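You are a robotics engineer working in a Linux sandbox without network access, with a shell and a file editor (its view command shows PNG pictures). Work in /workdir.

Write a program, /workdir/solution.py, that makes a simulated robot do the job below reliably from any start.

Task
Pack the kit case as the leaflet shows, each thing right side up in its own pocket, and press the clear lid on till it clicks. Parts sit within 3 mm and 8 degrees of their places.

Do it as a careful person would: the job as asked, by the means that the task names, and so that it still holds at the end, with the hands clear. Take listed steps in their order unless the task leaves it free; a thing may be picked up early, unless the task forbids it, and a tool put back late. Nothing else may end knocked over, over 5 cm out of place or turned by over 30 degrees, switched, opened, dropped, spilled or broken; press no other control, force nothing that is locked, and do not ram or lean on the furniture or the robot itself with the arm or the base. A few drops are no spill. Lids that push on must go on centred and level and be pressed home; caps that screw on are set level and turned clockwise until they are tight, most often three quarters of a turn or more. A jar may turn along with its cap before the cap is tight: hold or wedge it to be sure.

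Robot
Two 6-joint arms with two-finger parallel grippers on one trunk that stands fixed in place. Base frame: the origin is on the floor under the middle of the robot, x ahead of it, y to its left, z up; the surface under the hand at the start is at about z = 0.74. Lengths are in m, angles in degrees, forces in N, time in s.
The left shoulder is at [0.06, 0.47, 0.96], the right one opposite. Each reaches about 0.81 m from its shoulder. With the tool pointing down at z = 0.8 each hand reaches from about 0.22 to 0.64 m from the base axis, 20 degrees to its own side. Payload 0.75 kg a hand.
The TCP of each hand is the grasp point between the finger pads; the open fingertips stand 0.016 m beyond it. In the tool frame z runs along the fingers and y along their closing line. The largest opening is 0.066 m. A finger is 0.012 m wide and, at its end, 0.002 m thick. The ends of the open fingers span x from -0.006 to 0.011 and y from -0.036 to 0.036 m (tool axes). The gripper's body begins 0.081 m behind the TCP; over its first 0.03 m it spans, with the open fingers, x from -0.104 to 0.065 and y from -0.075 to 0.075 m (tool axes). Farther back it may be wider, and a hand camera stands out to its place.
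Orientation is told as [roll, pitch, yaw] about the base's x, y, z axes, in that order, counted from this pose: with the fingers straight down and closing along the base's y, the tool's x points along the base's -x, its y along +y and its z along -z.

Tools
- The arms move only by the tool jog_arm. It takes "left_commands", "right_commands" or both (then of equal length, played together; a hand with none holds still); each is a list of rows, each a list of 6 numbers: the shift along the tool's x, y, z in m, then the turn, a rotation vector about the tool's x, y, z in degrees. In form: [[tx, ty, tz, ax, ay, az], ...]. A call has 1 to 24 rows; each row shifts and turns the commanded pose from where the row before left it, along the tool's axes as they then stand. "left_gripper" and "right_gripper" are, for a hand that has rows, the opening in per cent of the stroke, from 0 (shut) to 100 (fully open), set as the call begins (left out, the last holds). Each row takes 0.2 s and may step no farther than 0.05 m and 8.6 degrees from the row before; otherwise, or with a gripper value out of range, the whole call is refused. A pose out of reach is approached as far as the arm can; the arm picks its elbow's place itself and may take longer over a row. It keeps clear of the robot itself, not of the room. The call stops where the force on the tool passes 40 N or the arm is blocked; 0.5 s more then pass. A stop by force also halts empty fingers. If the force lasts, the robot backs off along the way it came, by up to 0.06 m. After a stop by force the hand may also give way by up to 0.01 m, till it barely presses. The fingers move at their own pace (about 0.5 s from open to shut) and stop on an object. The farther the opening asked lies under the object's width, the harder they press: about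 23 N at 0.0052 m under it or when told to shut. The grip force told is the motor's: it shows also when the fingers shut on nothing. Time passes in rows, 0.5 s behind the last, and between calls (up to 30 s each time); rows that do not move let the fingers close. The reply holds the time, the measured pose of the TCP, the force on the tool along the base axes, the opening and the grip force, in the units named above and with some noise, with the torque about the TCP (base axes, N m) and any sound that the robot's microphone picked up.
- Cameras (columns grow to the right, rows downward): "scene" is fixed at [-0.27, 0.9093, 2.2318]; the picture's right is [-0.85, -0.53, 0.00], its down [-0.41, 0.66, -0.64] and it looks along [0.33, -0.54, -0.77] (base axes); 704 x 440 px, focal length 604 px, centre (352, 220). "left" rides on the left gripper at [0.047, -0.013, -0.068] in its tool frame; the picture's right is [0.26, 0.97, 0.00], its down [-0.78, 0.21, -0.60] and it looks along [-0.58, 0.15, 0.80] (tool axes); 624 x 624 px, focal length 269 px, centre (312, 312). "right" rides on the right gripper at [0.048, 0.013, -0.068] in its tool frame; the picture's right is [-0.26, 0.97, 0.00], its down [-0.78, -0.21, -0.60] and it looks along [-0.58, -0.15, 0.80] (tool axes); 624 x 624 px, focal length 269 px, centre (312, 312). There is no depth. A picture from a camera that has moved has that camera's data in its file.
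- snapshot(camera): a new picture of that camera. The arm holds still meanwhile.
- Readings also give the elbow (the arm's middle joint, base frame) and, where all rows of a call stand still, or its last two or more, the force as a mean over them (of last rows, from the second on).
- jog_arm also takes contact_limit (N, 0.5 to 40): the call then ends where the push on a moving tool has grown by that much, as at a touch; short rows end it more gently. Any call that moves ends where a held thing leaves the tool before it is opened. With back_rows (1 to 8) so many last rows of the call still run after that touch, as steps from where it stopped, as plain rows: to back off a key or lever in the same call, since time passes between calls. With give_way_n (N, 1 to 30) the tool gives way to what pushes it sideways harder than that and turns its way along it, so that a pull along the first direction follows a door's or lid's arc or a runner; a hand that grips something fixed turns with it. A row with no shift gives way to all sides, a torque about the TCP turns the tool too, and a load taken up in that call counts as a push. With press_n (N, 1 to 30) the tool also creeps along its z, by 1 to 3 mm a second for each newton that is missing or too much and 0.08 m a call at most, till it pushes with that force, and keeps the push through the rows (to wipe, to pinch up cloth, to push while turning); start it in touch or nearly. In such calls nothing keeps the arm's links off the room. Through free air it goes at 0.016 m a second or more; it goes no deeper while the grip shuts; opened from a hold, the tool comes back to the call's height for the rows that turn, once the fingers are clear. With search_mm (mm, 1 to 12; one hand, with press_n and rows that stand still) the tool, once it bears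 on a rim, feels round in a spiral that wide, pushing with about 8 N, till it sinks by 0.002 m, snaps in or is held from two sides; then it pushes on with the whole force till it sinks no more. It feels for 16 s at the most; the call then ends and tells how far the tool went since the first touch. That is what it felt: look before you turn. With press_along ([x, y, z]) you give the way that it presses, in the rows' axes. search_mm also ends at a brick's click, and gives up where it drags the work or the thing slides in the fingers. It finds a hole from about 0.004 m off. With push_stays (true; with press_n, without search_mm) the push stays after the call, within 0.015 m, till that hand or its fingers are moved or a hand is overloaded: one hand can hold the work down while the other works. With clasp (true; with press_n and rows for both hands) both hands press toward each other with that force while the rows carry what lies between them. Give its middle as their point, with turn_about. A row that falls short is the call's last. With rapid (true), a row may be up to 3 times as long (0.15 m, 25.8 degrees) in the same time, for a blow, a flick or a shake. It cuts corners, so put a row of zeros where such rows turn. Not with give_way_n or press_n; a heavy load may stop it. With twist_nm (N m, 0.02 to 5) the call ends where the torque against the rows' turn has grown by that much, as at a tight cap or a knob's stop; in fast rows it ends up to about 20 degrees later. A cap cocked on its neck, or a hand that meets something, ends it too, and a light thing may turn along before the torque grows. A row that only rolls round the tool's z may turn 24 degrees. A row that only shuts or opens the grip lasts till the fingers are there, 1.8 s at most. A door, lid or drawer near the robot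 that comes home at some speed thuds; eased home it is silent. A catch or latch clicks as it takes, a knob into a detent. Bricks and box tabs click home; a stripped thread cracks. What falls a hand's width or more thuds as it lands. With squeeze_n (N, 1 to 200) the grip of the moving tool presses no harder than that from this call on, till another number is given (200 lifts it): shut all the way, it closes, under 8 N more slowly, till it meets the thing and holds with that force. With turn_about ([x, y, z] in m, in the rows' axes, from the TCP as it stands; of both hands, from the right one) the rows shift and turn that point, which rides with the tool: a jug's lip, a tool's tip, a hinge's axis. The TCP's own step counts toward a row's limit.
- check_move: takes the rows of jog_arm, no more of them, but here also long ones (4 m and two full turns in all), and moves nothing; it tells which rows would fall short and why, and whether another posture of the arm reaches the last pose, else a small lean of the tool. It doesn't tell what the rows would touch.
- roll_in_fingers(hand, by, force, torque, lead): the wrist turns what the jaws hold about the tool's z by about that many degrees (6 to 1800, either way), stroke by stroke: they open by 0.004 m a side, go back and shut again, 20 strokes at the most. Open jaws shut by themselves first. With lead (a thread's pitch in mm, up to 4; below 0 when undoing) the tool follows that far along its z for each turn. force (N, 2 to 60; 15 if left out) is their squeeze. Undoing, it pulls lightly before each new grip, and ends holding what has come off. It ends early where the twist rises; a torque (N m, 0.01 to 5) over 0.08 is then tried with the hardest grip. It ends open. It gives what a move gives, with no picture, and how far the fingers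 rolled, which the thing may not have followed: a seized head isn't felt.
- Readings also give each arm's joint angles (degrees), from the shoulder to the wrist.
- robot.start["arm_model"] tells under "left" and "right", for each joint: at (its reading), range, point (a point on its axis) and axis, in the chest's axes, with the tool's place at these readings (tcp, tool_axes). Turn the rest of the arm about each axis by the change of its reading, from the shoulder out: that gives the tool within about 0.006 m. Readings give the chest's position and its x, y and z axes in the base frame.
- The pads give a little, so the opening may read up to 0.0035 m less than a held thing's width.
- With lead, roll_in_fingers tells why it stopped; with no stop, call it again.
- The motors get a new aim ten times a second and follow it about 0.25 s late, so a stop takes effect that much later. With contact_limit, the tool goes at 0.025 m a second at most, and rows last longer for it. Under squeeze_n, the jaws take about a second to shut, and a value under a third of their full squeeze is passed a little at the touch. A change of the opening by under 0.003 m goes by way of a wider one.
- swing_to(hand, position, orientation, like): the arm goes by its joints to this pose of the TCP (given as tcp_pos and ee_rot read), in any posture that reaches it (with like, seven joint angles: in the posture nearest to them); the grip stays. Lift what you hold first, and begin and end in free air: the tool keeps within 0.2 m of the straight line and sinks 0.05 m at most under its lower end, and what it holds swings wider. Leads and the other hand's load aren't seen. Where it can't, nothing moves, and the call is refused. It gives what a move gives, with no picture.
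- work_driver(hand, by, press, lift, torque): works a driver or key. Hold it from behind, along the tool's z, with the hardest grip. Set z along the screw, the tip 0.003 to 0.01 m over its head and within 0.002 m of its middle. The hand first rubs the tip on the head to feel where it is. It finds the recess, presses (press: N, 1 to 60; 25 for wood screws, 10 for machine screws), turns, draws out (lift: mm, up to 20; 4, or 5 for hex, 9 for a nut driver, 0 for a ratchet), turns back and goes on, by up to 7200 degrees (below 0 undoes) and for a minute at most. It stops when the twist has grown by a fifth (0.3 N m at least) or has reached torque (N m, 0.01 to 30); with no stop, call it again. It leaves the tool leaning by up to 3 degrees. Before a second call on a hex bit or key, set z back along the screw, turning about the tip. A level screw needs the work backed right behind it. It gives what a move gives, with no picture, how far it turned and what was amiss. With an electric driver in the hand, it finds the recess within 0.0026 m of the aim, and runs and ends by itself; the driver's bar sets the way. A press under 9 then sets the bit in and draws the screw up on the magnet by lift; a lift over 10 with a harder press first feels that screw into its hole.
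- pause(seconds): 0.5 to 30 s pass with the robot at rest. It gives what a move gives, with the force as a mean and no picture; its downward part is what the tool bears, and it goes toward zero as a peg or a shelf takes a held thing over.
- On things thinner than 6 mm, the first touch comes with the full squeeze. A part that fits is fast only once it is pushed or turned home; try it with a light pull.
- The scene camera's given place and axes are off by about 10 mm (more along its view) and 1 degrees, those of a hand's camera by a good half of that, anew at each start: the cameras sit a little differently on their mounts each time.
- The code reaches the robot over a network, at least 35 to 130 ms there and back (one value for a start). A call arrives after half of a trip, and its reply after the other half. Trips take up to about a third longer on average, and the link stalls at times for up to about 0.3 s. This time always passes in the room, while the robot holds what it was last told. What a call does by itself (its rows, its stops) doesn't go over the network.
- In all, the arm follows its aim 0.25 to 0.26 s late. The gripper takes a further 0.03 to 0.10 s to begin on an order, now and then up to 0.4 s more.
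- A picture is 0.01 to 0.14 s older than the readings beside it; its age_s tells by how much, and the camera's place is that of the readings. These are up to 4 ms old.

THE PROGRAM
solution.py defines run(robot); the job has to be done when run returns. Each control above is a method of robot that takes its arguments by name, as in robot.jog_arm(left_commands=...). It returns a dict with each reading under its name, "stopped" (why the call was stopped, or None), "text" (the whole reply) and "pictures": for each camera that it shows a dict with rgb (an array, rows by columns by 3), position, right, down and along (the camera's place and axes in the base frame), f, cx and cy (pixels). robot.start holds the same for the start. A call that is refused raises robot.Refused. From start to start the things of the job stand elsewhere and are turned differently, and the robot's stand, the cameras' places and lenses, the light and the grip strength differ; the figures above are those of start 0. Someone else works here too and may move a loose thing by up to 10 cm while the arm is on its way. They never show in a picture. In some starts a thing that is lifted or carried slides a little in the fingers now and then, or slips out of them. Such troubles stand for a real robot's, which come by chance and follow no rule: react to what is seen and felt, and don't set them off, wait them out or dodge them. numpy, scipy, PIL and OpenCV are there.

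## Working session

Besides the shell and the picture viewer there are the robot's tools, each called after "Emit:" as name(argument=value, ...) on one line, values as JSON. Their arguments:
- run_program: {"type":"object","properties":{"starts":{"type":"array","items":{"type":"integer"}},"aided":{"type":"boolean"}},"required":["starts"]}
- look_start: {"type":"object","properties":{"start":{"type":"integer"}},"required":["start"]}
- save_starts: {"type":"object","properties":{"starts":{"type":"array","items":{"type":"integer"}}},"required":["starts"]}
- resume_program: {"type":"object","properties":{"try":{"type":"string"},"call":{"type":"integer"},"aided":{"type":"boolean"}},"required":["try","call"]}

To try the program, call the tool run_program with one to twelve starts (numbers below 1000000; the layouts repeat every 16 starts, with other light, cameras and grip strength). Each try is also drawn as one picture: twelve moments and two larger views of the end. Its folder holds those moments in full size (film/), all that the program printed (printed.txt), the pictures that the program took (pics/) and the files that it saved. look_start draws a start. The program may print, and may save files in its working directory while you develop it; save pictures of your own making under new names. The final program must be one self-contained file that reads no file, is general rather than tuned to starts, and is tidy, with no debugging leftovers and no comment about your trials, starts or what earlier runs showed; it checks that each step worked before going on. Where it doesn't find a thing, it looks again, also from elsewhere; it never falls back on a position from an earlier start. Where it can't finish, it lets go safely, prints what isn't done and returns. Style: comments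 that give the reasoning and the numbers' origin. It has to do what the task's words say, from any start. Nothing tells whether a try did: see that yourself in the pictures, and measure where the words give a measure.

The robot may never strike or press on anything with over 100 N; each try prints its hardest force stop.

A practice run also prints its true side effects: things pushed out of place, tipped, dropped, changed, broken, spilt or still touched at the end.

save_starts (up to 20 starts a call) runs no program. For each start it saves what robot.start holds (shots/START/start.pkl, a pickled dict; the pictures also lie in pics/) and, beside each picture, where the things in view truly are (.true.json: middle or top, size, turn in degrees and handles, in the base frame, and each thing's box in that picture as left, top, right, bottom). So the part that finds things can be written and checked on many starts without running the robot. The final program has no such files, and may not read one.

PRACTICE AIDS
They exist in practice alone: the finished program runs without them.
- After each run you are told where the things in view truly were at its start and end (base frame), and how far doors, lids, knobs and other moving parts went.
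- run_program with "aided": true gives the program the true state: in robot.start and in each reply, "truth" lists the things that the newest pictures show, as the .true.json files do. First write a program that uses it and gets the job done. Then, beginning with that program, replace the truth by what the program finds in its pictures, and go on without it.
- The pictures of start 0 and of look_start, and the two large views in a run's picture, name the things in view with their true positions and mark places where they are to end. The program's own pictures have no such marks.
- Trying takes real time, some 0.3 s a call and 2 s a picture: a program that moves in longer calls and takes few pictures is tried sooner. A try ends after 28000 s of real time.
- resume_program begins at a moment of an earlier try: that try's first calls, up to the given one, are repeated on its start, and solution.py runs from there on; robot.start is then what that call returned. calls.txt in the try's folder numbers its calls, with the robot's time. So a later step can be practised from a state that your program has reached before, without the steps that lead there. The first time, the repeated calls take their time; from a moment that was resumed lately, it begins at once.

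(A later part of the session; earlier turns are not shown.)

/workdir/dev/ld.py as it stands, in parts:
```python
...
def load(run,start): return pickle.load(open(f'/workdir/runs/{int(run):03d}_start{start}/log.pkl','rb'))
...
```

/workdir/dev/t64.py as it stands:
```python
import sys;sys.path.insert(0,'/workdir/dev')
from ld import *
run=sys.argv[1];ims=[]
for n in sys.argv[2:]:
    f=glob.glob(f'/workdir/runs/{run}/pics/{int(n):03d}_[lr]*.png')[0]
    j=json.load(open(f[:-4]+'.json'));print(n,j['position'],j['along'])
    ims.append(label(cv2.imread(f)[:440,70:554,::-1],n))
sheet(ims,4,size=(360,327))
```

```bash
cd /workdir && sh dev/mk.sh dev/rec.py dev/e8.py && cat dev/src/60_scene.py
```

```text
# ---------------------------------------------------------------- what stands where

class Part:
    def __init__(self, kind, place):
        self.kind, self.place = kind, place

    @property
    def points(self):
        return carry(self.place, body_points(self.kind))

    @property
    def upright(self):
        return lean_of(self.place) < 12 * DEG or self.kind is LID  # the lid is only ever taken by its handle

    @property
    def fallen(self):
        return lean_of(self.place) > 3 * DEG or self.place[2, 3] > TABLE + 5 * MM


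def rim_bodies(place, sizes, width, low, high):
    """The four bars that run just inside the outline of a rectangle."""
    line = corners(sizes[0] - width, sizes[1] - width, 0)
    block = grid(*[np.array([-0.5, 0.5]) * width / MM] * 2, (low / MM, high / MM))
    return [carry(place, np.r_[a + block, b + block]) for a, b in zip(line, np.roll(line, 1, 0))]


def lid_bodies(lid, height=LID_HEIGHT):
    """The lid's box up to a height (the band alone hides anything), and its handle."""
    handle = [corners(LID.length, LID.width, z) for z in (LID_HEIGHT, LID.height)]
    return [carry(lid, np.r_[corners(*TRAY, 0), corners(*TRAY, height)]), carry(lid, np.vstack(handle))]


def dark_lid_bodies(lid):
    return lid_bodies(lid)[1:] + rim_bodies(lid, TRAY, LID_WALL, BAND_LOW, BAND_HIGH)


class Terrain:
    """The height of whatever stands on the table, widened by ever larger margins."""
    MARGINS = np.array([0, 2, 4, 8, 16]) * MM

    def __init__(self, bodies, leaflet, unknown):
        self.heights = np.full(MAP_SIZE[::-1], TABLE, np.float32)
        for points in sorted(bodies, key=lambda points: points[:, 2].max()):
            fill(self.heights, points, float(points[:, 2].max()))
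        if leaflet is not None:
            ramp = np.zeros_like(self.heights)
            back = LEAFLET_SLOPE * np.sin(LEAFLET_LEAN)
            for start in np.arange(0, back, MAP_CELL):
                fill(ramp, carry(leaflet, corners(back - start, LEAFLET_WIDTH, 0, ((back + start) / 2, 0))),
                     TABLE + (start + MAP_CELL) / np.tan(LEAFLET_LEAN))
            self.heights = np.maximum(self.heights, ramp)
        self.heights = np.maximum(self.heights, TABLE + unknown)
        self.maps = [cv2.dilate(self.heights, disc(margin)) for margin in self.MARGINS]

    @staticmethod
    def _over(chart, points):
        cells = np.clip(to_cells(points) + 0.5, 0, np.array(MAP_SIZE) - 1).astype(int)
        return (points[..., 2] - chart[cells[..., 1], cells[..., 0]]).min(-1)

    def headroom(self, points):
        """How far sets of points are above all things, with the widest margin."""
        return self._over(self.maps[-1], points)

    def crowding(self, points):
        """A cost for sets of points that grows as they come near to things, till they touch."""
        costs = (np.inf, 6, 2, 0.6, 0.2)
        return sum(np.where(self._over(chart, points) < 0.5 * MM, cost, 0) for chart, cost in zip(self.maps, costs))


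class Scene:
    def __init__(self):
        self.case, self.lid, self.leaflet, self.loose = Case(), None, None, []
        self.refuted = []                              # parts that a close look did not bear out
        self.failed_spots = []                         # where a part could not be set down
        self.lid_lost = False                          # whether the lid is neither held nor found
        self.closed = False                            # whether the lid has clicked home
        self.bare = np.zeros(MAP_SIZE[::-1], bool)     # where nothing but mat and known things was seen
        self.strange = np.zeros(MAP_SIZE[::-1], bool)  # where something large and unknown was seen
        self.ground = None                             # 1 on the open mat as first seen, fading toward clutter

    def note(self, part):
        if part.kind is LID:
            self.lid, self.lid_lost = part, False
        else:
            self.loose.append(part)

    def note_found(self, part):
        """A part that was missed may sit in a pocket after all."""
        for pocket in self.case.pockets:
            if pocket.kind is part.kind and lean_of(part.place) < 4 * DEG:
                if np.linalg.norm(difference(self.seat(pocket), part.place)[:3]) < 2.5 * MM:
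                    pocket.tried = pocket.filled = True
                    return
        self.note(part)

    def forget(self, part):
        if part.kind is LID:
            self.lid = None
        else:
            self.loose.remove(part)

    @property
    def next_kind(self):
        return next((pocket.kind for pocket in self.case.pockets if not pocket.filled), LID)

    def next_pocket(self, kind):
        """Of like pockets the farthest is filled first, so that the hand need not reach over the others."""
        return max((pocket for pocket in self.case.pockets if pocket.kind is kind),
                   key=lambda pocket: (not pocket.filled, reach_to(self.seat(pocket))))

    def seat(self, pocket):
        """Where the foot of a pocket's part belongs."""
        return self.case.place @ raised(pocket.place, -POCKET_DEPTH)

    def goal(self, kind):
        return raised(self.case.place, TRAY_RIM - FOAM_TOP) if kind is LID else self.seat(self.next_pocket(kind))

    def case_body(self):
        return carry(self.case.place, np.r_[corners(*TRAY, 0), corners(*TRAY, TABLE - FOAM_TOP)])

    def packed_bodies(self, skip=(), full=False):
        return [carry(self.seat(pocket), body_points(pocket.kind)).clip([-9, -9, FOAM_TOP], 9)
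                for pocket in self.case.pockets if (pocket.filled or full) and pocket not in skip]

    def bodies(self, skip=(), lid_height=BAND_HIGH):
        """All but the case itself and the parts to skip, as convex sets of points."""
        found = [part.points for part in self.loose if part not in skip] + self.packed_bodies(skip)
        if self.lid is not None:
            box, handle = lid_bodies(self.lid.place, lid_height)
            if self.lid not in skip:
                found += [box, handle]
            elif lid_height == LID_HEIGHT and not self.lid.fallen:  # the hand must keep off its box all the same
                found.append(box)
        return found

    def terrain(self, skip=(), full=False):
        """As things stand, or with the case full."""
        bodies = self.bodies(skip, LID_HEIGHT) + [self.case_body()] + self.packed_bodies(full=full)
        # What is neither mat nor known is taken to be as tall as the bench's instruments. A lid that
        # was lost may lie anywhere, as high as on the tallest packed part.
        unknown = np.maximum(self.strange * 0.075, self.lid_lost * (VIAL.height + LID.height + 0.01))
        return Terrain(bodies, self.leaflet, unknown.astype(np.float32))

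    def check_pocket(self, pocket, views):
        """Sees whether its part sits in a pocket; one that stands proud of it counts as loose.

        From so far a seated part scores 0.35 or more, mostly 0.6; an empty pocket 0.35 at most, mostly 0.
        So one that a close look has shown seated gets the benefit of the doubt.
        """
        kind, seat = pocket.kind, self.seat(pocket)
        shown = steep_views(views, [view.without(self.packed_bodies([pocket]), 1) for view in views], seat[:3, 3])
        if len(shown[0]) < 2 or top_signs(kind, *shown, seat) is None:
            return
        yaw = DEG * (not kind.round)
        seated = fit_part(kind, *shown, seat, [MM, MM, MM, DEG, DEG, yaw], (3, 2, 2), POCKET_DEPTH)
        doubt = [3 * MM, 3 * MM, 4 * MM, 8 * DEG, 8 * DEG, 2 * yaw]
        proud = best_fit(kind, *shown, seat, doubt, grid(0, 0, (4, 8, 12)), POCKET_DEPTH)
        scores = [fit.share * likeness(kind, *shown, fit.place) for fit in (seated, proud)]
        pocket.filled = scores[0] > (0.25 if pocket.filled else 0.42)
        pocket.content = inverse(self.case.place) @ seated.place
        clearer = proud.closeness > seated.closeness + 0.1 and scores[1] > max(0.35, scores[0] + 0.15)
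        if clearer and difference(seat, proud.place)[2] > 3 * MM:
            pocket.filled = False
            self.loose.append(Part(kind, proud.place))
        if not pocket.filled or scores[0] < .55: note('   pocket', kind.name, pocket.filled, *scores, seated.closeness, proud.closeness, difference(seat, proud.place)[:3] / MM)  # dev

    def missing(self, kind):
        """How many of a kind are neither packed nor known to be somewhere."""
        if kind is LID:
            return int(self.lid is None)
        return (sum(pocket.kind is kind and not pocket.filled for pocket in self.case.pockets) + (kind is RING)
                - sum(part.kind is kind for part in self.loose))

    def take_stock(self, views, held=None):
        """Finds the leaflet, the lid and all parts that stand on the table, but for one of the kind held."""
        self.loose, self.lid = [], None
        masks = [view.without(self.bodies() + [self.case_body()], 2) for view in views]

        def explain(bodies):
            masks[:] = [view.without(bodies, 2, mask) for view, mask in zip(views, masks)]

        if self.leaflet is None:
            self.leaflet = search_leaflet(views, masks)
        if self.leaflet is not None:
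            explain([leaflet_points(self.leaflet)])
        lid = held is not LID and search_lid(views, masks)
        if lid:
            self.note(Part(LID, levelled(lid.place, TABLE)))
            explain(lid_bodies(self.lid.place, BAND_HIGH))
        for pocket in self.case.pockets:
            if pocket.tried and (lid or self.next_kind is not LID):  # through the lid all colours are amiss
                self.check_pocket(pocket, views)
        for kind in SEARCH_ORDER:
            if self.missing(kind) > (kind is held):
                refuted = [part.place for part in self.refuted if part.kind is kind]
                places = search_parts(kind, views, masks, self.missing(kind) - (kind is held), refuted)
                parts = [Part(kind, place) for place in places]
                self.loose += parts
                explain([part.points for part in parts])
        note('   stock', [(k.name, self.missing(k)) for k in SEARCH_ORDER + (LID,) if self.missing(k)])  # dev
        mat, weight = mosaic(views, masks, [view.painted(MAT) for view in views], TABLE)
        known = np.zeros(MAP_SIZE[::-1], np.uint8)
        for points in self.bodies() + [self.case_body()]:
            fill(known, points, 1)
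        known = cv2.dilate(known, disc(8 * MM)) > 0
        self.bare = known | ((mat > 0.4) & (weight > 0.01))
        # The floor before the table's edge is no obstacle, and the leaflet's shape is known.
        strange = (~self.bare & (weight > 0.01) & np.maximum.accumulate(self.bare, 1)).astype(np.uint8)
        if self.leaflet is not None:
            fill(strange, leaflet_points(self.leaflet), 0)
        self.strange = cv2.morphologyEx(strange, cv2.MORPH_OPEN, disc(12 * MM)) > 0
        if self.ground is None:
            self.ground = cv2.GaussianBlur(self.bare.astype(np.float32), (0, 0), 10 * MM / MAP_CELL) ** 4

    def traces(self, kind, view):
        """1 where a view shows a paint of that kind which no known thing accounts for, else 0."""
        case = self.case
        known = {DARK: rim_bodies(case.place, TRAY, 4 * MM, TABLE - FOAM_TOP, 0)
                 + [carry(case.place, pocket.outline()[:, :3]) for pocket in case.pockets if not pocket.filled]}
        for part in self.loose + [Part(pocket.kind, self.seat(pocket)) for pocket in case.pockets if pocket.filled]:
            known.setdefault(part.kind.paints, []).append(part.points)
        if self.lid is not None:
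            known[DARK] += dark_lid_bodies(self.lid.place)
        if self.leaflet is not None:
            known[paint()] = [leaflet_points(self.leaflet)]
        image = view.painted(kind.paints)
        for paints, bodies in known.items():
            image *= np.maximum(view.without(bodies, 2), 1 - view.painted(paints))
        return image

    def free_places(self, terrain, core, margin, yaws=(0.0,)):
        """Where a rectangle, with a margin all round, lies on bare mat: by spots on a 3 cm grid, the places."""
        room = cv2.distanceTransform((self.bare & (terrain.heights < TABLE + MM)).astype(np.uint8), cv2.DIST_L2, 5)
        points = grid(*(np.linspace(-0.5, 0.5, int(size / margin) + 3) * size / MM for size in core), 0)
        step, found = int(0.03 / MAP_CELL), []
        for row, column in np.argwhere(room[::step, ::step] * MAP_CELL > min(core) / 2 + margin) * step:
            spot = from_cells(column, row)
            places = pose([*spot, TABLE], about_z(yaws))
            fine = sample(room, to_cells(carry(places, points))).min(1) * MAP_CELL > margin
            if fine.any() and all(np.linalg.norm(spot - other) > 0.05 for other in self.failed_spots):
                found.append(places[fine])
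        return found
```

Emit:
run_program(starts=[2011])

```text
start 2011: the program ran to its end; ended at 872 s after 580 calls; force stops 0; side effects: none; picture: runs/045_start2011/film.png
truly, at the start (base frame, m): kit case middle [0.402, -0.098, 0.751], turned 175.0 degrees; red switch box middle [0.331, -0.413, 0.751], turned -76.0 degrees; brown switch box middle [0.263, -0.53, 0.751], turned 78.0 degrees; blue switch box middle [0.381, -0.248, 0.751], turned -147.0 degrees; white controller pack middle [0.244, -0.33, 0.751], turned 53.0 degrees; white controller pack middle [0.273, -0.438, 0.751], turned 123.0 degrees; purple ball middle [0.564, 0.132, 0.757], turned 16.0 degrees; black ball seat middle [0.335, 0.141, 0.751], turned 6.0 degrees; cable tin middle [0.481, 0.066, 0.752], turned -50.0 degrees; tenting leg middle [0.697, 0.207, 0.757], turned 139.0 degrees; tenting leg middle [0.628, 0.194, 0.757], turned 140.0 degrees; tenting leg middle [0.4, 0.108, 0.757], turned -46.0 degrees; tenting leg middle [0.277, 0.17, 0.757], turned 93.0 degrees; brass knob middle [0.34, 0.239, 0.751], turned -120.0 degrees; brass knob middle [0.64, 0.323, 0.751], turned 32.0 degrees; screw vial middle [0.413, 0.191, 0.76], turned -78.0 degrees
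truly, at the end (base frame, m): kit case middle [0.404, -0.095, 0.751], turned 175.0 degrees; red switch box middle [0.484, -0.162, 0.761], turned -5.0 degrees; brown switch box middle [0.4, -0.154, 0.761], turned -5.0 degrees; blue switch box middle [0.314, -0.147, 0.761], turned 175.0 degrees; white controller pack middle [0.301, -0.085, 0.761], turned 176.0 degrees; white controller pack middle [0.342, -0.09, 0.761], turned 175.0 degrees; purple ball middle [0.505, -0.104, 0.767], turned -49.0 degrees; black ball seat middle [0.456, -0.1, 0.761], turned -30.0 degrees; cable tin middle [0.399, -0.095, 0.762], turned -67.0 degrees; tenting leg middle [0.433, -0.037, 0.767], turned 144.0 degrees; tenting leg middle [0.489, -0.042, 0.767], turned 125.0 degrees; tenting leg middle [0.518, -0.044, 0.767], turned -61.0 degrees; tenting leg middle [0.462, -0.04, 0.767], turned 168.0 degrees; brass knob middle [0.371, -0.032, 0.761], turned -105.0 degrees; brass knob middle [0.402, -0.035, 0.761], turned -12.0 degrees; screw vial middle [0.338, -0.029, 0.77], turned -83.0 degrees
Taking stock again, because the left arm stopped in row 10 (left hand): the held thing left the tool; the commanded pose is now the measured one.
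```

```bash
cd /workdir && cp dev/final_039.py solution.py; cat runs/039_start2011/pics/535_right.json; echo; python - <<'E'
import glob,json,re
fs=sorted(glob.glob('/workdir/runs/039_start2011/pics/*_[lr]*.json'),key=lambda f:int(re.findall(r'(\d+)_[lr]',f.split('/')[-1])[0]))
calls=[l.split() for l in open('/workdir/runs/039_start2011/calls.txt')]
snaps=[c for c in calls if c[3]=='snapshot']
print(len(fs),len(snaps))
fs=fs[len(fs)-len(snaps):]
for f,c in zip(fs,snaps):
    if 800<float(c[1])<1170:
        j=json.load(open(f));print(f.split('/')[-1][:-5],c[0],int(float(c[1])),[round(x,2) for x in j['position']],end=' | ')
E
```

```text
{"position": [0.4508, -0.0835, 0.8262], "right": [-0.5102, 0.8559, 0.0848], "down": [0.4343, 0.1713, 0.8843], "along": [0.7423, 0.488, -0.4591], "f": 269.1, "cx": 312.0, "cy": 312.0, "age_s": 0.039}
297 295
588_left 538 803 [0.36, -0.01, 0.88] | 590_left 540 805 [0.36, -0.01, 0.84] | 598_left 547 813 [0.36, -0.01, 0.83] | 603_left 552 819 [0.36, -0.01, 0.88] | 605_left 554 822 [0.53, 0.15, 0.99] | 607_left 556 825 [0.53, 0.3, 1.01] | 609_left 558 827 [0.56, 0.4, 1.01] | 611_left 560 830 [0.54, 0.51, 1.02] | 613_left 562 833 [0.36, 0.17, 1.02] | 615_left 564 836 [0.43, 0.06, 1.03] | 617_left 566 840 [0.38, 0.51, 1.02] | 619_left 568 842 [0.37, 0.43, 1.02] | 622_right 571 848 [0.53, -0.16, 0.99] | 624_right 573 850 [0.53, -0.3, 1.01] | 626_right 575 853 [0.57, -0.42, 1.01] | 629_right 577 856 [0.52, -0.51, 1.02] | 631_right 579 859 [0.37, -0.16, 1.02] | 633_right 581 862 [0.44, -0.06, 1.01] | 635_right 583 866 [0.37, -0.52, 1.02] | 637_right 585 868 [0.37, -0.43, 1.02] | 639_right 587 896 [0.61, -0.19, 0.92] | 641_right 589 898 [0.5, -0.06, 0.94] | 644_right 591 901 [0.41, -0.15, 0.93] | 646_right 593 906 [0.51, -0.26, 0.93] | 649_right 596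 925 [0.5, -0.04, 0.93] | 651_right 598 927 [0.39, 0.04, 0.92] | 653_right 600 930 [0.3, -0.04, 0.91] | 655_right 602 934 [0.4, -0.13, 0.92] | 657_right 604 944 [0.43, -0.02, 0.94] | 659_right 606 947 [0.33, 0.06, 0.95] | 662_right 608 949 [0.23, -0.03, 0.95] | 664_right 610 953 [0.32, -0.12, 0.95] | 666_right 612 963 [0.48, -0.14, 0.92] | 668_right 614 967 [0.39, -0.07, 0.94] | 670_right 616 971 [0.28, -0.16, 0.95] | 672_right 618 974 [0.38, -0.25, 0.93] | 678_right 623 1000 [0.54, -0.14, 0.98] | 680_right 625 1002 [0.54, -0.31, 1.01] | 682_right 627 1004 [0.57, -0.42, 1.02] | 684_right 629 1008 [0.53, -0.51, 1.02] | 686_right 631 1012 [0.36, -0.17, 1.02] | 688_right 633 1014 [0.42, -0.08, 1.02] | 690_right 635 1018 [0.38, -0.51, 1.02] | 692_right 637 1020 [0.39, -0.43, 1.02] | 695_left 640 1027 [0.52, 0.14, 1.0] | 697_left 642 1030 [0.54, 0.29, 1.02] | 699_left 644 1032 [0.56, 0.41, 1.01] | 701_left 646 1035 [0.51, 0.52, 1.01] | 703_left 648 1038 [0.37, 0.18, 1.02] | 705_left 650 1041 [0.43, 0.06, 1.03] | 707_left 652 1045 [0.36, 0.52, 1.01] | 709_left 654 1047 [0.38, 0.43, 1.02] | 713_right 657 1077 [0.58, -0.17, 0.94] | 715_right 659 1079 [0.51, -0.07, 0.93] | 717_right 661 1082 [0.41, -0.15, 0.91] | 719_right 663 1086 [0.49, -0.26, 0.94] | 721_right 665 1102 [0.52, -0.17, 0.93] | 723_right 667 1106 [0.43, -0.07, 0.92] | 725_right 669 1108 [0.33, -0.16, 0.92] | 728_right 672 1115 [0.42, -0.26, 0.94] | 731_right 674 1131 [0.39, -0.03, 0.94] | 733_right 676 1134 [0.29, 0.08, 0.94] | 735_right 678 1137 [0.2, -0.02, 0.95] | 737_right 680 1142 [0.3, -0.12, 0.94] | 741_left 684 1162 [0.72, 0.32, 1.0] | 743_left 686 1164 [0.72, 0.32, 1.0] | 745_left 688 1165 [0.72, 0.32, 0.99] | 747_left 690 1167 [0.72, 0.32, 0.98] | 
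```

```bash
cd /workdir && ls runs/039_start2011/pics | grep png | sed -n '261,300p' | tr '\n' ' '; python dev/t64.py 039_start2011 622 624 631 633 639 641 644 646 741 743 745 747
```

```text
713_right.png 715_right.png 717_right.png 719_right.png 721_right.png 723_right.png 725_right.png 728_right.png 731_right.png 733_right.png 735_right.png 737_right.png 741_left.png 743_left.png 745_left.png 747_left.png 757_left.png 759_left.png 761_left.png 763_left.png 765_left.png 767_left.png 769_left.png 771_left.png 774_right.png 776_right.png 778_right.png 780_right.png 782_right.png 784_right.png 786_right.png 788_right.png 791_right.png 793_right.png 795_right.png 798_right.png 800_right.png 807_right.png 622 [0.5333, -0.1641, 0.986] [0.595, 0.6009, -0.5337]
624 [0.5332, -0.3033, 1.0135] [0.3578, 0.2008, -0.9119]
631 [0.368, -0.1556, 1.0152] [0.2583, -0.1073, -0.9601]
633 [0.441, -0.0588, 1.0138] [0.1028, -0.2391, -0.9655]
639 [0.6096, -0.1883, 0.9227] [-0.0392, -0.323, -0.9456]
641 [0.5049, -0.062, 0.9368] [0.0536, -0.8049, -0.5909]
644 [0.4051, -0.1537, 0.9338] [0.4917, -0.5035, -0.7105]
646 [0.5056, -0.2644, 0.9273] [0.4025, 0.695, -0.5957]
741 [0.7201, 0.3221, 0.996] [-0.0558, -0.2221, -0.9735]
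743 [0.7199, 0.3229, 0.9951] [-0.0635, -0.2262, -0.972]
745 [0.7204, 0.3229, 0.9933] [-0.0637, -0.2242, -0.9724]
747 [0.7199, 0.3225, 0.984] [-0.0762, -0.219, -0.9727]
```

View /tmp/a.png

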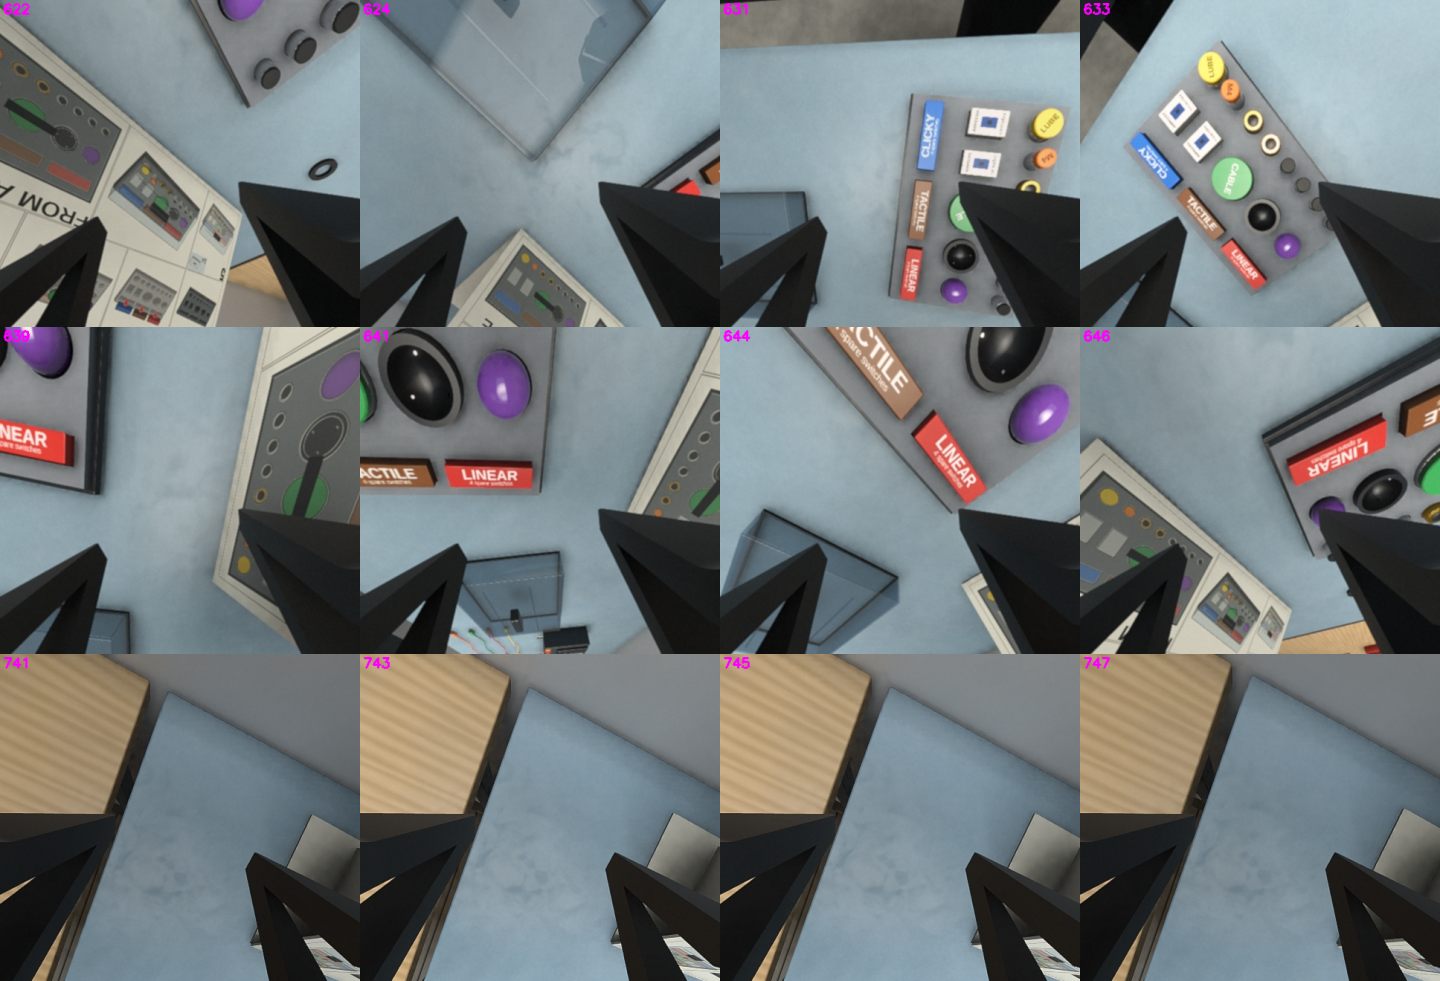

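```bash
cd /workdir && cat dev/src/50_parts.py
```

```text
# ---------------------------------------------------------------- the parts
# A part's frame has its origin in the middle of its foot, z up and x along its length.

def body_points(kind):
    """Points whose convex hull is the part."""
    if kind is BALL:
        radius = kind.length / 2
        return np.vstack([circle(radius * np.sin(a), radius * (1 - np.cos(a)), 12)[:, :3]
                          for a in np.linspace(0, np.pi, 7)])
    if kind.round:
        return np.vstack([circle(kind.length / 2, z, 16)[:, :3] for z in (0, kind.height)])
    return np.vstack([corners(kind.length, kind.width, z) for z in (0, kind.height)])


@lru_cache
def sharp_edges(kind):
    """The part's edges as if they had no bevel, with the normals of the two faces that meet there."""
    up, radius, height = np.array([0, 0, 1.0]), kind.length / 2 - 0.1 * MM, kind.height
    rims = [circle(radius, z, 48) if kind.round else rectangle(kind.length, kind.width, z, 2 * MM) for z in (height, 0)]
    edges = [(rim, np.tile(way * up, (len(rim), 1)), np.cross(rim[:, 3:6], up)) for rim, way in zip(rims, (1, -1))]
    for corner in [] if kind.round else corners(kind.length, kind.width, 0):
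        normals = np.diag(np.sign(corner))
        edges.append((segment(corner, corner + height * up, 6), *(np.tile(normal, (6, 1)) for normal in normals[:2])))
    return [np.vstack(column) for column in zip(*edges)]


def part_outline(kind, eye):
    """The edges of a part that show from eye."""
    radius, height = kind.length / 2, kind.height
    if kind is LID:
        return lid_outline(eye)
    if kind is BALL:
        sight = eye - [0, 0, radius]
        share = radius / np.linalg.norm(sight)
        rim = circle(radius * np.sqrt(1 - share ** 2), radius * share, 48)
        axes = Rotation.align_vectors([sight], [[0, 0, 1]])[0].as_matrix()
        return np.c_[rim[:, :3] @ axes.T + [0, 0, radius], rim[:, 3:6] @ axes.T, rim[:, 6]]

    def facing(edge, normals):
        rays = eye - edge[:, :3]
        return (rays * normals).sum(1) / np.linalg.norm(rays, axis=1)

    edge, one, other = sharp_edges(kind)
    a, b = facing(edge, one), facing(edge, other)
    # Against the background, a bevel shows the border that it has with the face seen more edge on.
    rim = edge - np.pad(np.where((np.abs(a) > np.abs(b))[:, None], one, other) * kind.bevel, ((0, 0), (0, 4)))
    outline = [rim[a * b < 0]]
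    if kind is HANDLE:  # well rounded and of one colour: it shows no other edges
        return outline[0]
    if not kind.cap:  # between two faces that both show, if the narrower is clear of the rim beside it
        crease = edge - np.pad((other if kind.round else (one + other) / 2) * kind.bevel, ((0, 0), (0, 4)))
        outline.append(crease[np.minimum(a, b) * height > 2 * MM][::1 if kind.round else 2])
    else:
        seam = circle(radius - 0.1 * MM, height - kind.cap, 48)
        outline.append(seam[facing(seam, np.cross(seam[:, 3:6], [0, 0, 1])) * (kind.cap - kind.bevel) > 0.8 * MM])
    if len(kind.mark) and eye[2] > height:
        outline.append(circle(*kind.mark, height, 32) if kind.round else rectangle(*kind.mark, height, 2 * MM))
    away = np.hypot(eye[0], eye[1])
    if kind.round and away > radius + 0.15 * abs(eye[2]):
        for angle in np.arctan2(eye[1], eye[0]) + np.array([-1, 1]) * np.arccos(radius / away):
            at = (radius - 0.1 * MM) * np.array([np.cos(angle), np.sin(angle)])
            outline.append(segment([*at, 0], [*at, height], 10))
    return np.vstack(outline)


def fit_part(kind, views, masks, guess, doubt, reaches, sunk=0.0):
    """sunk is how much of the part's foot a pocket hides."""
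    def shown(eye):
        outline = part_outline(kind, eye)
        return outline[outline[:, 2] > sunk - 0.1 * MM]

    return Fit(views, masks, shown, guess, doubt, reaches)


def best_fit(kind, views, masks, guess, doubt, shifts, sunk=0.0):
    """Of the fits begun at several shifts from the guess, the closest that does not stray far beyond the doubt."""
    def merit(fit):
        return fit.closeness - 0.02 * ((difference(guess, fit.place) / np.maximum(doubt, MM)) ** 2).sum()

    fits = (fit_part(kind, views, masks, guess @ pose(shift), doubt, (7, 5, 3, 2, 2), sunk) for shift in shifts)
    return max(fits, key=merit)


def top_signs(kind, views, masks, place, shade=1.0):
    """How well the signs of a kind's top show at a place, each from 0 to 1; None if it is out of view.

    They are the top's paint, that paint beyond its rim, and any spot or lettering. shade is the
    least share of the light that the top is taken to get.
    """
    top = kind.height * (0.5 if kind is BALL else 1)
    eyes = [(inverse(place @ pose([0, 0, top])) @ view.camera)[:3, 3] for view in views]
    facing = [(view, mask) for view, mask, eye in zip(views, masks, eyes) if eye[2] > 0.2 * np.linalg.norm(eye)]
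    if kind.round:
        face, beyond = circle(kind.length * 0.36, top, 24), circle(kind.length / 2 + 5 * MM, top, 24)
    else:
        face, beyond = (rectangle(kind.length + grow, kind.width + grow, top, 3 * MM) for grow in (-4 * MM, 8 * MM))
    tests = [(face, dimmed(kind.top, shade)), (beyond, kind.top)]
    if kind.spot:
        tests.append((circle(kind.spot[1] * MM * 0.7, top, 12), dimmed(kind.spot[0], shade)))
    shares = []
    for points, colours in tests:
        seen = [value for view, mask in facing
                for value in view.pick(view.painted(colours), carry(place, points[:, :3]), mask)]
        if len(seen) < 0.3 * len(points):
            return None
        shares.append(np.mean(seen))
    if kind in BOXES:  # The white lettering varies the top's weakest colour by 0.2 or more; other faces by 0.03.
        strip = carry(place, grid(np.arange(-24, 25), np.arange(-6, 7, 1.5), top / MM))
        strips = [view.pick(view.rgb, strip, mask) for view, mask in facing]
        rough = [seen.min(1).std() / seen.max(1).mean() for seen in strips if len(seen) > 100]
        shares.append(np.clip(np.median(rough or 1) / 0.1 - 0.4, 0, 1))
    return shares


def likeness(kind, views, masks, place):
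    """About 1 where the kind's top face shows at that place, near 0 where not."""
    face, beyond, *mark = top_signs(kind, views, masks, place) or (0, 0)
    return (face - beyond) * (0.2 + 0.8 * np.prod(mark))


# ---------------------------------------------------------------- searching the table
# Maps of the table: columns run along x and rows along y.

MAP_CORNER, MAP_CELL, MAP_SIZE = np.array([0.0, -0.84]), 2 * MM, (520, 800)
ON_TABLE = np.array([6 * MM, 6 * MM, 1.5 * MM, 0, 0, 0.15])  # doubt for a thing known to stand level


def to_cells(points):
    return (np.asarray(points)[..., :2] - MAP_CORNER) / MAP_CELL


def from_cells(column, row):
    return MAP_CORNER + np.array([column, row]) * MAP_CELL


def disc(radius):
    reach = int(radius / MAP_CELL) + 1
    return (np.hypot(*(np.indices((2 * reach + 1,) * 2) - reach)) * MAP_CELL <= radius).astype(np.uint8)


def fill(chart, points, value):
    """Sets the convex hull of world points to that value in a map."""
    cv2.fillConvexPoly(chart, cv2.convexHull((to_cells(points) * 16).astype(np.int32)), value, shift=4)


def mosaic(views, masks, images, height):
    """The mean of the views' images on a level plane, and how well each cell is seen.

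    A view counts up to 55 degrees off the vertical, and the more the steeper it looks.
    """
    total, weight = np.zeros(MAP_SIZE[::-1], np.float32), np.zeros(MAP_SIZE[::-1], np.float32)
    for view, mask, image in zip(views, masks, images):
        rows, columns = np.indices(mask.shape, np.float32)
        rays = np.dstack([(columns - view.centre[0]) / view.focal, (rows - view.centre[1]) / view.focal, rows * 0 + 1])
        steep = -(rays @ view.camera[2, :3]) / np.linalg.norm(rays, axis=2)
        trust = (np.maximum(steep - 0.57, 0) * mask).astype(np.float32)
        layers = np.dstack([trust * image.astype(np.float32), trust])
        flat = view.from_above(layers, MAP_CORNER, MAP_SIZE, MAP_CELL, height)
        total, weight = total + flat[..., 0], weight + flat[..., 1]
    return total / (weight + 1e-4), weight


def steep_views(views, masks, point):
    """Those views, and their masks, that look down on a point within 52 degrees of the vertical."""
    near = [k for k, view in enumerate(views)
            if np.linalg.norm(view.camera[:2, 3] - point[:2]) < 1.3 * (view.camera[2, 3] - point[2])]
    return [views[k] for k in near], [masks[k] for k in near]


def match(chart, pattern, yaws, size):
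    """How well a pattern, a function of x and y, suits a map at each cell, and at which yaw it does."""
    best, best_yaw = np.full(chart.shape, -np.inf, np.float32), np.zeros(chart.shape)
    for yaw in yaws:
        local = turned_cells(yaw, MAP_CELL, size)
        kernel = pattern(local[..., 0], local[..., 1]).astype(np.float32)
        score = cv2.filter2D(chart, -1, kernel, borderType=cv2.BORDER_CONSTANT)
        best_yaw[score > best] = yaw
        best = np.maximum(best, score)
    return best, best_yaw


def peaks(scores, count, apart):
    """The rows and columns of the highest cells of a map, no two of them nearer than apart."""
    scores = scores.copy()
    for _ in range(count):
        row, column = np.unravel_index(scores.argmax(), scores.shape)
        yield row, column
        cv2.circle(scores, (int(column), int(row)), int(apart / MAP_CELL), -1, -1)


def search_parts(kind, views, masks, count, refuted):
    """Up to count places, other than the refuted, where that kind stands upright on the table."""
    def pattern(x, y):
        inner = kind.outside(x, y) < 0
        ring = (kind.outside(x, y) < 7 * MM) & ~inner
        return inner / inner.sum() - ring / ring.sum()

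    top = TABLE + kind.height * (0.5 if kind is BALL else 1)
    chart, _ = mosaic(views, masks, [view.painted(kind.top) for view in views], top)
    yaws = np.arange(0, 1 if kind.round else 180, 7.5) * DEG
    scores, yaws = match(chart, pattern, yaws, 2 * int(kind.length / MAP_CELL) + 1)
    found = []
    for row, column in peaks(scores, count + 24, 0.6 * kind.length):
        guess = level_pose(*from_cells(column, row), TABLE, yaws[row, column])
        shown = steep_views(views, masks, np.r_[guess[:2, 3], top])
        if scores[row, column] > 0.15 and shown[0]:
            fit = fit_part(kind, *shown, guess, ON_TABLE * [1, 1, 1, 1, 1, not kind.round], (5, 3, 2, 2))
            score = likeness(kind, *shown, fit.place) * fit.share
            taken = [(other, kind.width * 0.8) for _, other in found] + [(other, 8 * MM) for other in refuted]
            if score > 0.25 and all(np.linalg.norm((fit.place - other)[:2, 3]) > apart for other, apart in taken):
                found.append((score, levelled(fit.place, TABLE)))
    return [place for _, place in sorted(found, key=lambda entry: -entry[0])[:count]]


# ---------------------------------------------------------------- the lid and the leaflet
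# The lid is a clear box as large as the tray, with a dark band round its foot and a dark handle.
# Its frame is in the middle of the foot, x along the long side.

LID_WALL, LID_HEIGHT = 3.2 * MM, 47.6 * MM
BAND_LOW, BAND_HIGH = 1.6 * MM, 5.4 * MM
HANDLE = Kind("handle", 69.4, 15.5, 22.5, paint(value=(0, 0.7)), bevel=1.2)
LID = Kind("lid", 70, 17, 70, DARK)  # as the fingers know it: by its handle
# The leaflet is a sheet that leans back from the robot; its frame is in the middle of its foot.
LEAFLET_WIDTH, LEAFLET_SLOPE, LEAFLET_LEAN = 0.41, 0.30, 29 * DEG
PAPER = paint(saturation=(0, 0.17), value=(0.8, 9))


def lid_outline(eye):
    """The two edges that bound the dark band on each side as seen from eye, and the handle's rim."""
    top = pose([0, 0, LID_HEIGHT])
    foot, edges = corners(*TRAY, 0), [moved(top, part_outline(HANDLE, eye - top[:3, 3]))]
    for a, b in zip(foot, np.roll(foot, -1, 0)):
        length = np.linalg.norm(b - a)
        outward = np.cross(b - a, [0, 0, 1]) / length
        heights = (BAND_LOW, BAND_HIGH) if outward @ (eye - a) > 0 else (BAND_HIGH, BAND_LOW)
        for inset, z, sign in zip((0, LID_WALL), heights, (1, -1)):
            shift = np.array([0, 0, z]) - outward * inset
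            edges.append(segment(a + shift, b + shift, int(length / (6 * MM)), sign))
    return np.vstack(edges)


def best_match(chart, pattern, yaws, size):
    """The score, 1 at best, and the place on the table where a pattern suits a map best."""
    scores, yaws = match(chart, lambda x, y: pattern(x, y) / np.abs(pattern(x, y)).sum(), yaws, size)
    row, column = next(peaks(scores, 1, 0))
    return scores[row, column], level_pose(*from_cells(column, row), TABLE, yaws[row, column])


def search_lid(views, masks):
    """The lid standing on the table, found by its band, a thin dark rectangle; else None."""
    grey, weight = mosaic(views, masks, [view.rgb.mean(2) / view.arm.mat_colour.mean() for view in views],
                          TABLE + (BAND_LOW + BAND_HIGH) / 2)
    grey[weight < 0.01] = 1
    valleys = np.minimum(cv2.morphologyEx(grey, cv2.MORPH_BLACKHAT, disc(7 * MM)), 0.15)
    _, guess = best_match(
        cv2.GaussianBlur(valleys, (0, 0), 1),
        lambda x, y: np.abs(np.maximum(np.abs(x) - TRAY[0] / 2, np.abs(y) - TRAY[1] / 2) + LID_WALL / 2) < 2 * MM,
        np.arange(0, 180, 2.5) * DEG, 165)
    fit = Fit(views, masks, lid_outline, guess, ON_TABLE, (5, 3, 2, 2))
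    return fit if fit.hits > 100 and fit.share > 0.4 else None


def search_leaflet(views, masks):
    """The leaflet's foot: a long strip of paper with the mat before it and beyond its ends."""
    paper, _ = mosaic(views, masks, [view.painted(PAPER) - view.painted(MAT) for view in views], TABLE + 8 * MM)

    def pattern(x, y):
        strip, across = (x > 0) & (x < 0.012), np.abs(y) - LEAFLET_WIDTH / 2
        before, beyond = (x < -0.006) & (x > -0.018) & (across < 0), strip & (across > 0) & (across < 0.03)
        return (strip & (across < 0)) * 1.0 - before - beyond

    score, place = best_match(paper, pattern, np.arange(-40, 41, 2) * DEG, 241)
    return place if score > 0.3 else None


def leaflet_points(leaflet):
    back, top = LEAFLET_SLOPE * np.sin(LEAFLET_LEAN), LEAFLET_SLOPE * np.cos(LEAFLET_LEAN)
    profile = (0, 0), (back, top), (back, 0)
    return carry(leaflet, [(x, side * LEAFLET_WIDTH / 2, z) for x, z in profile for side in (-1, 1)])
```

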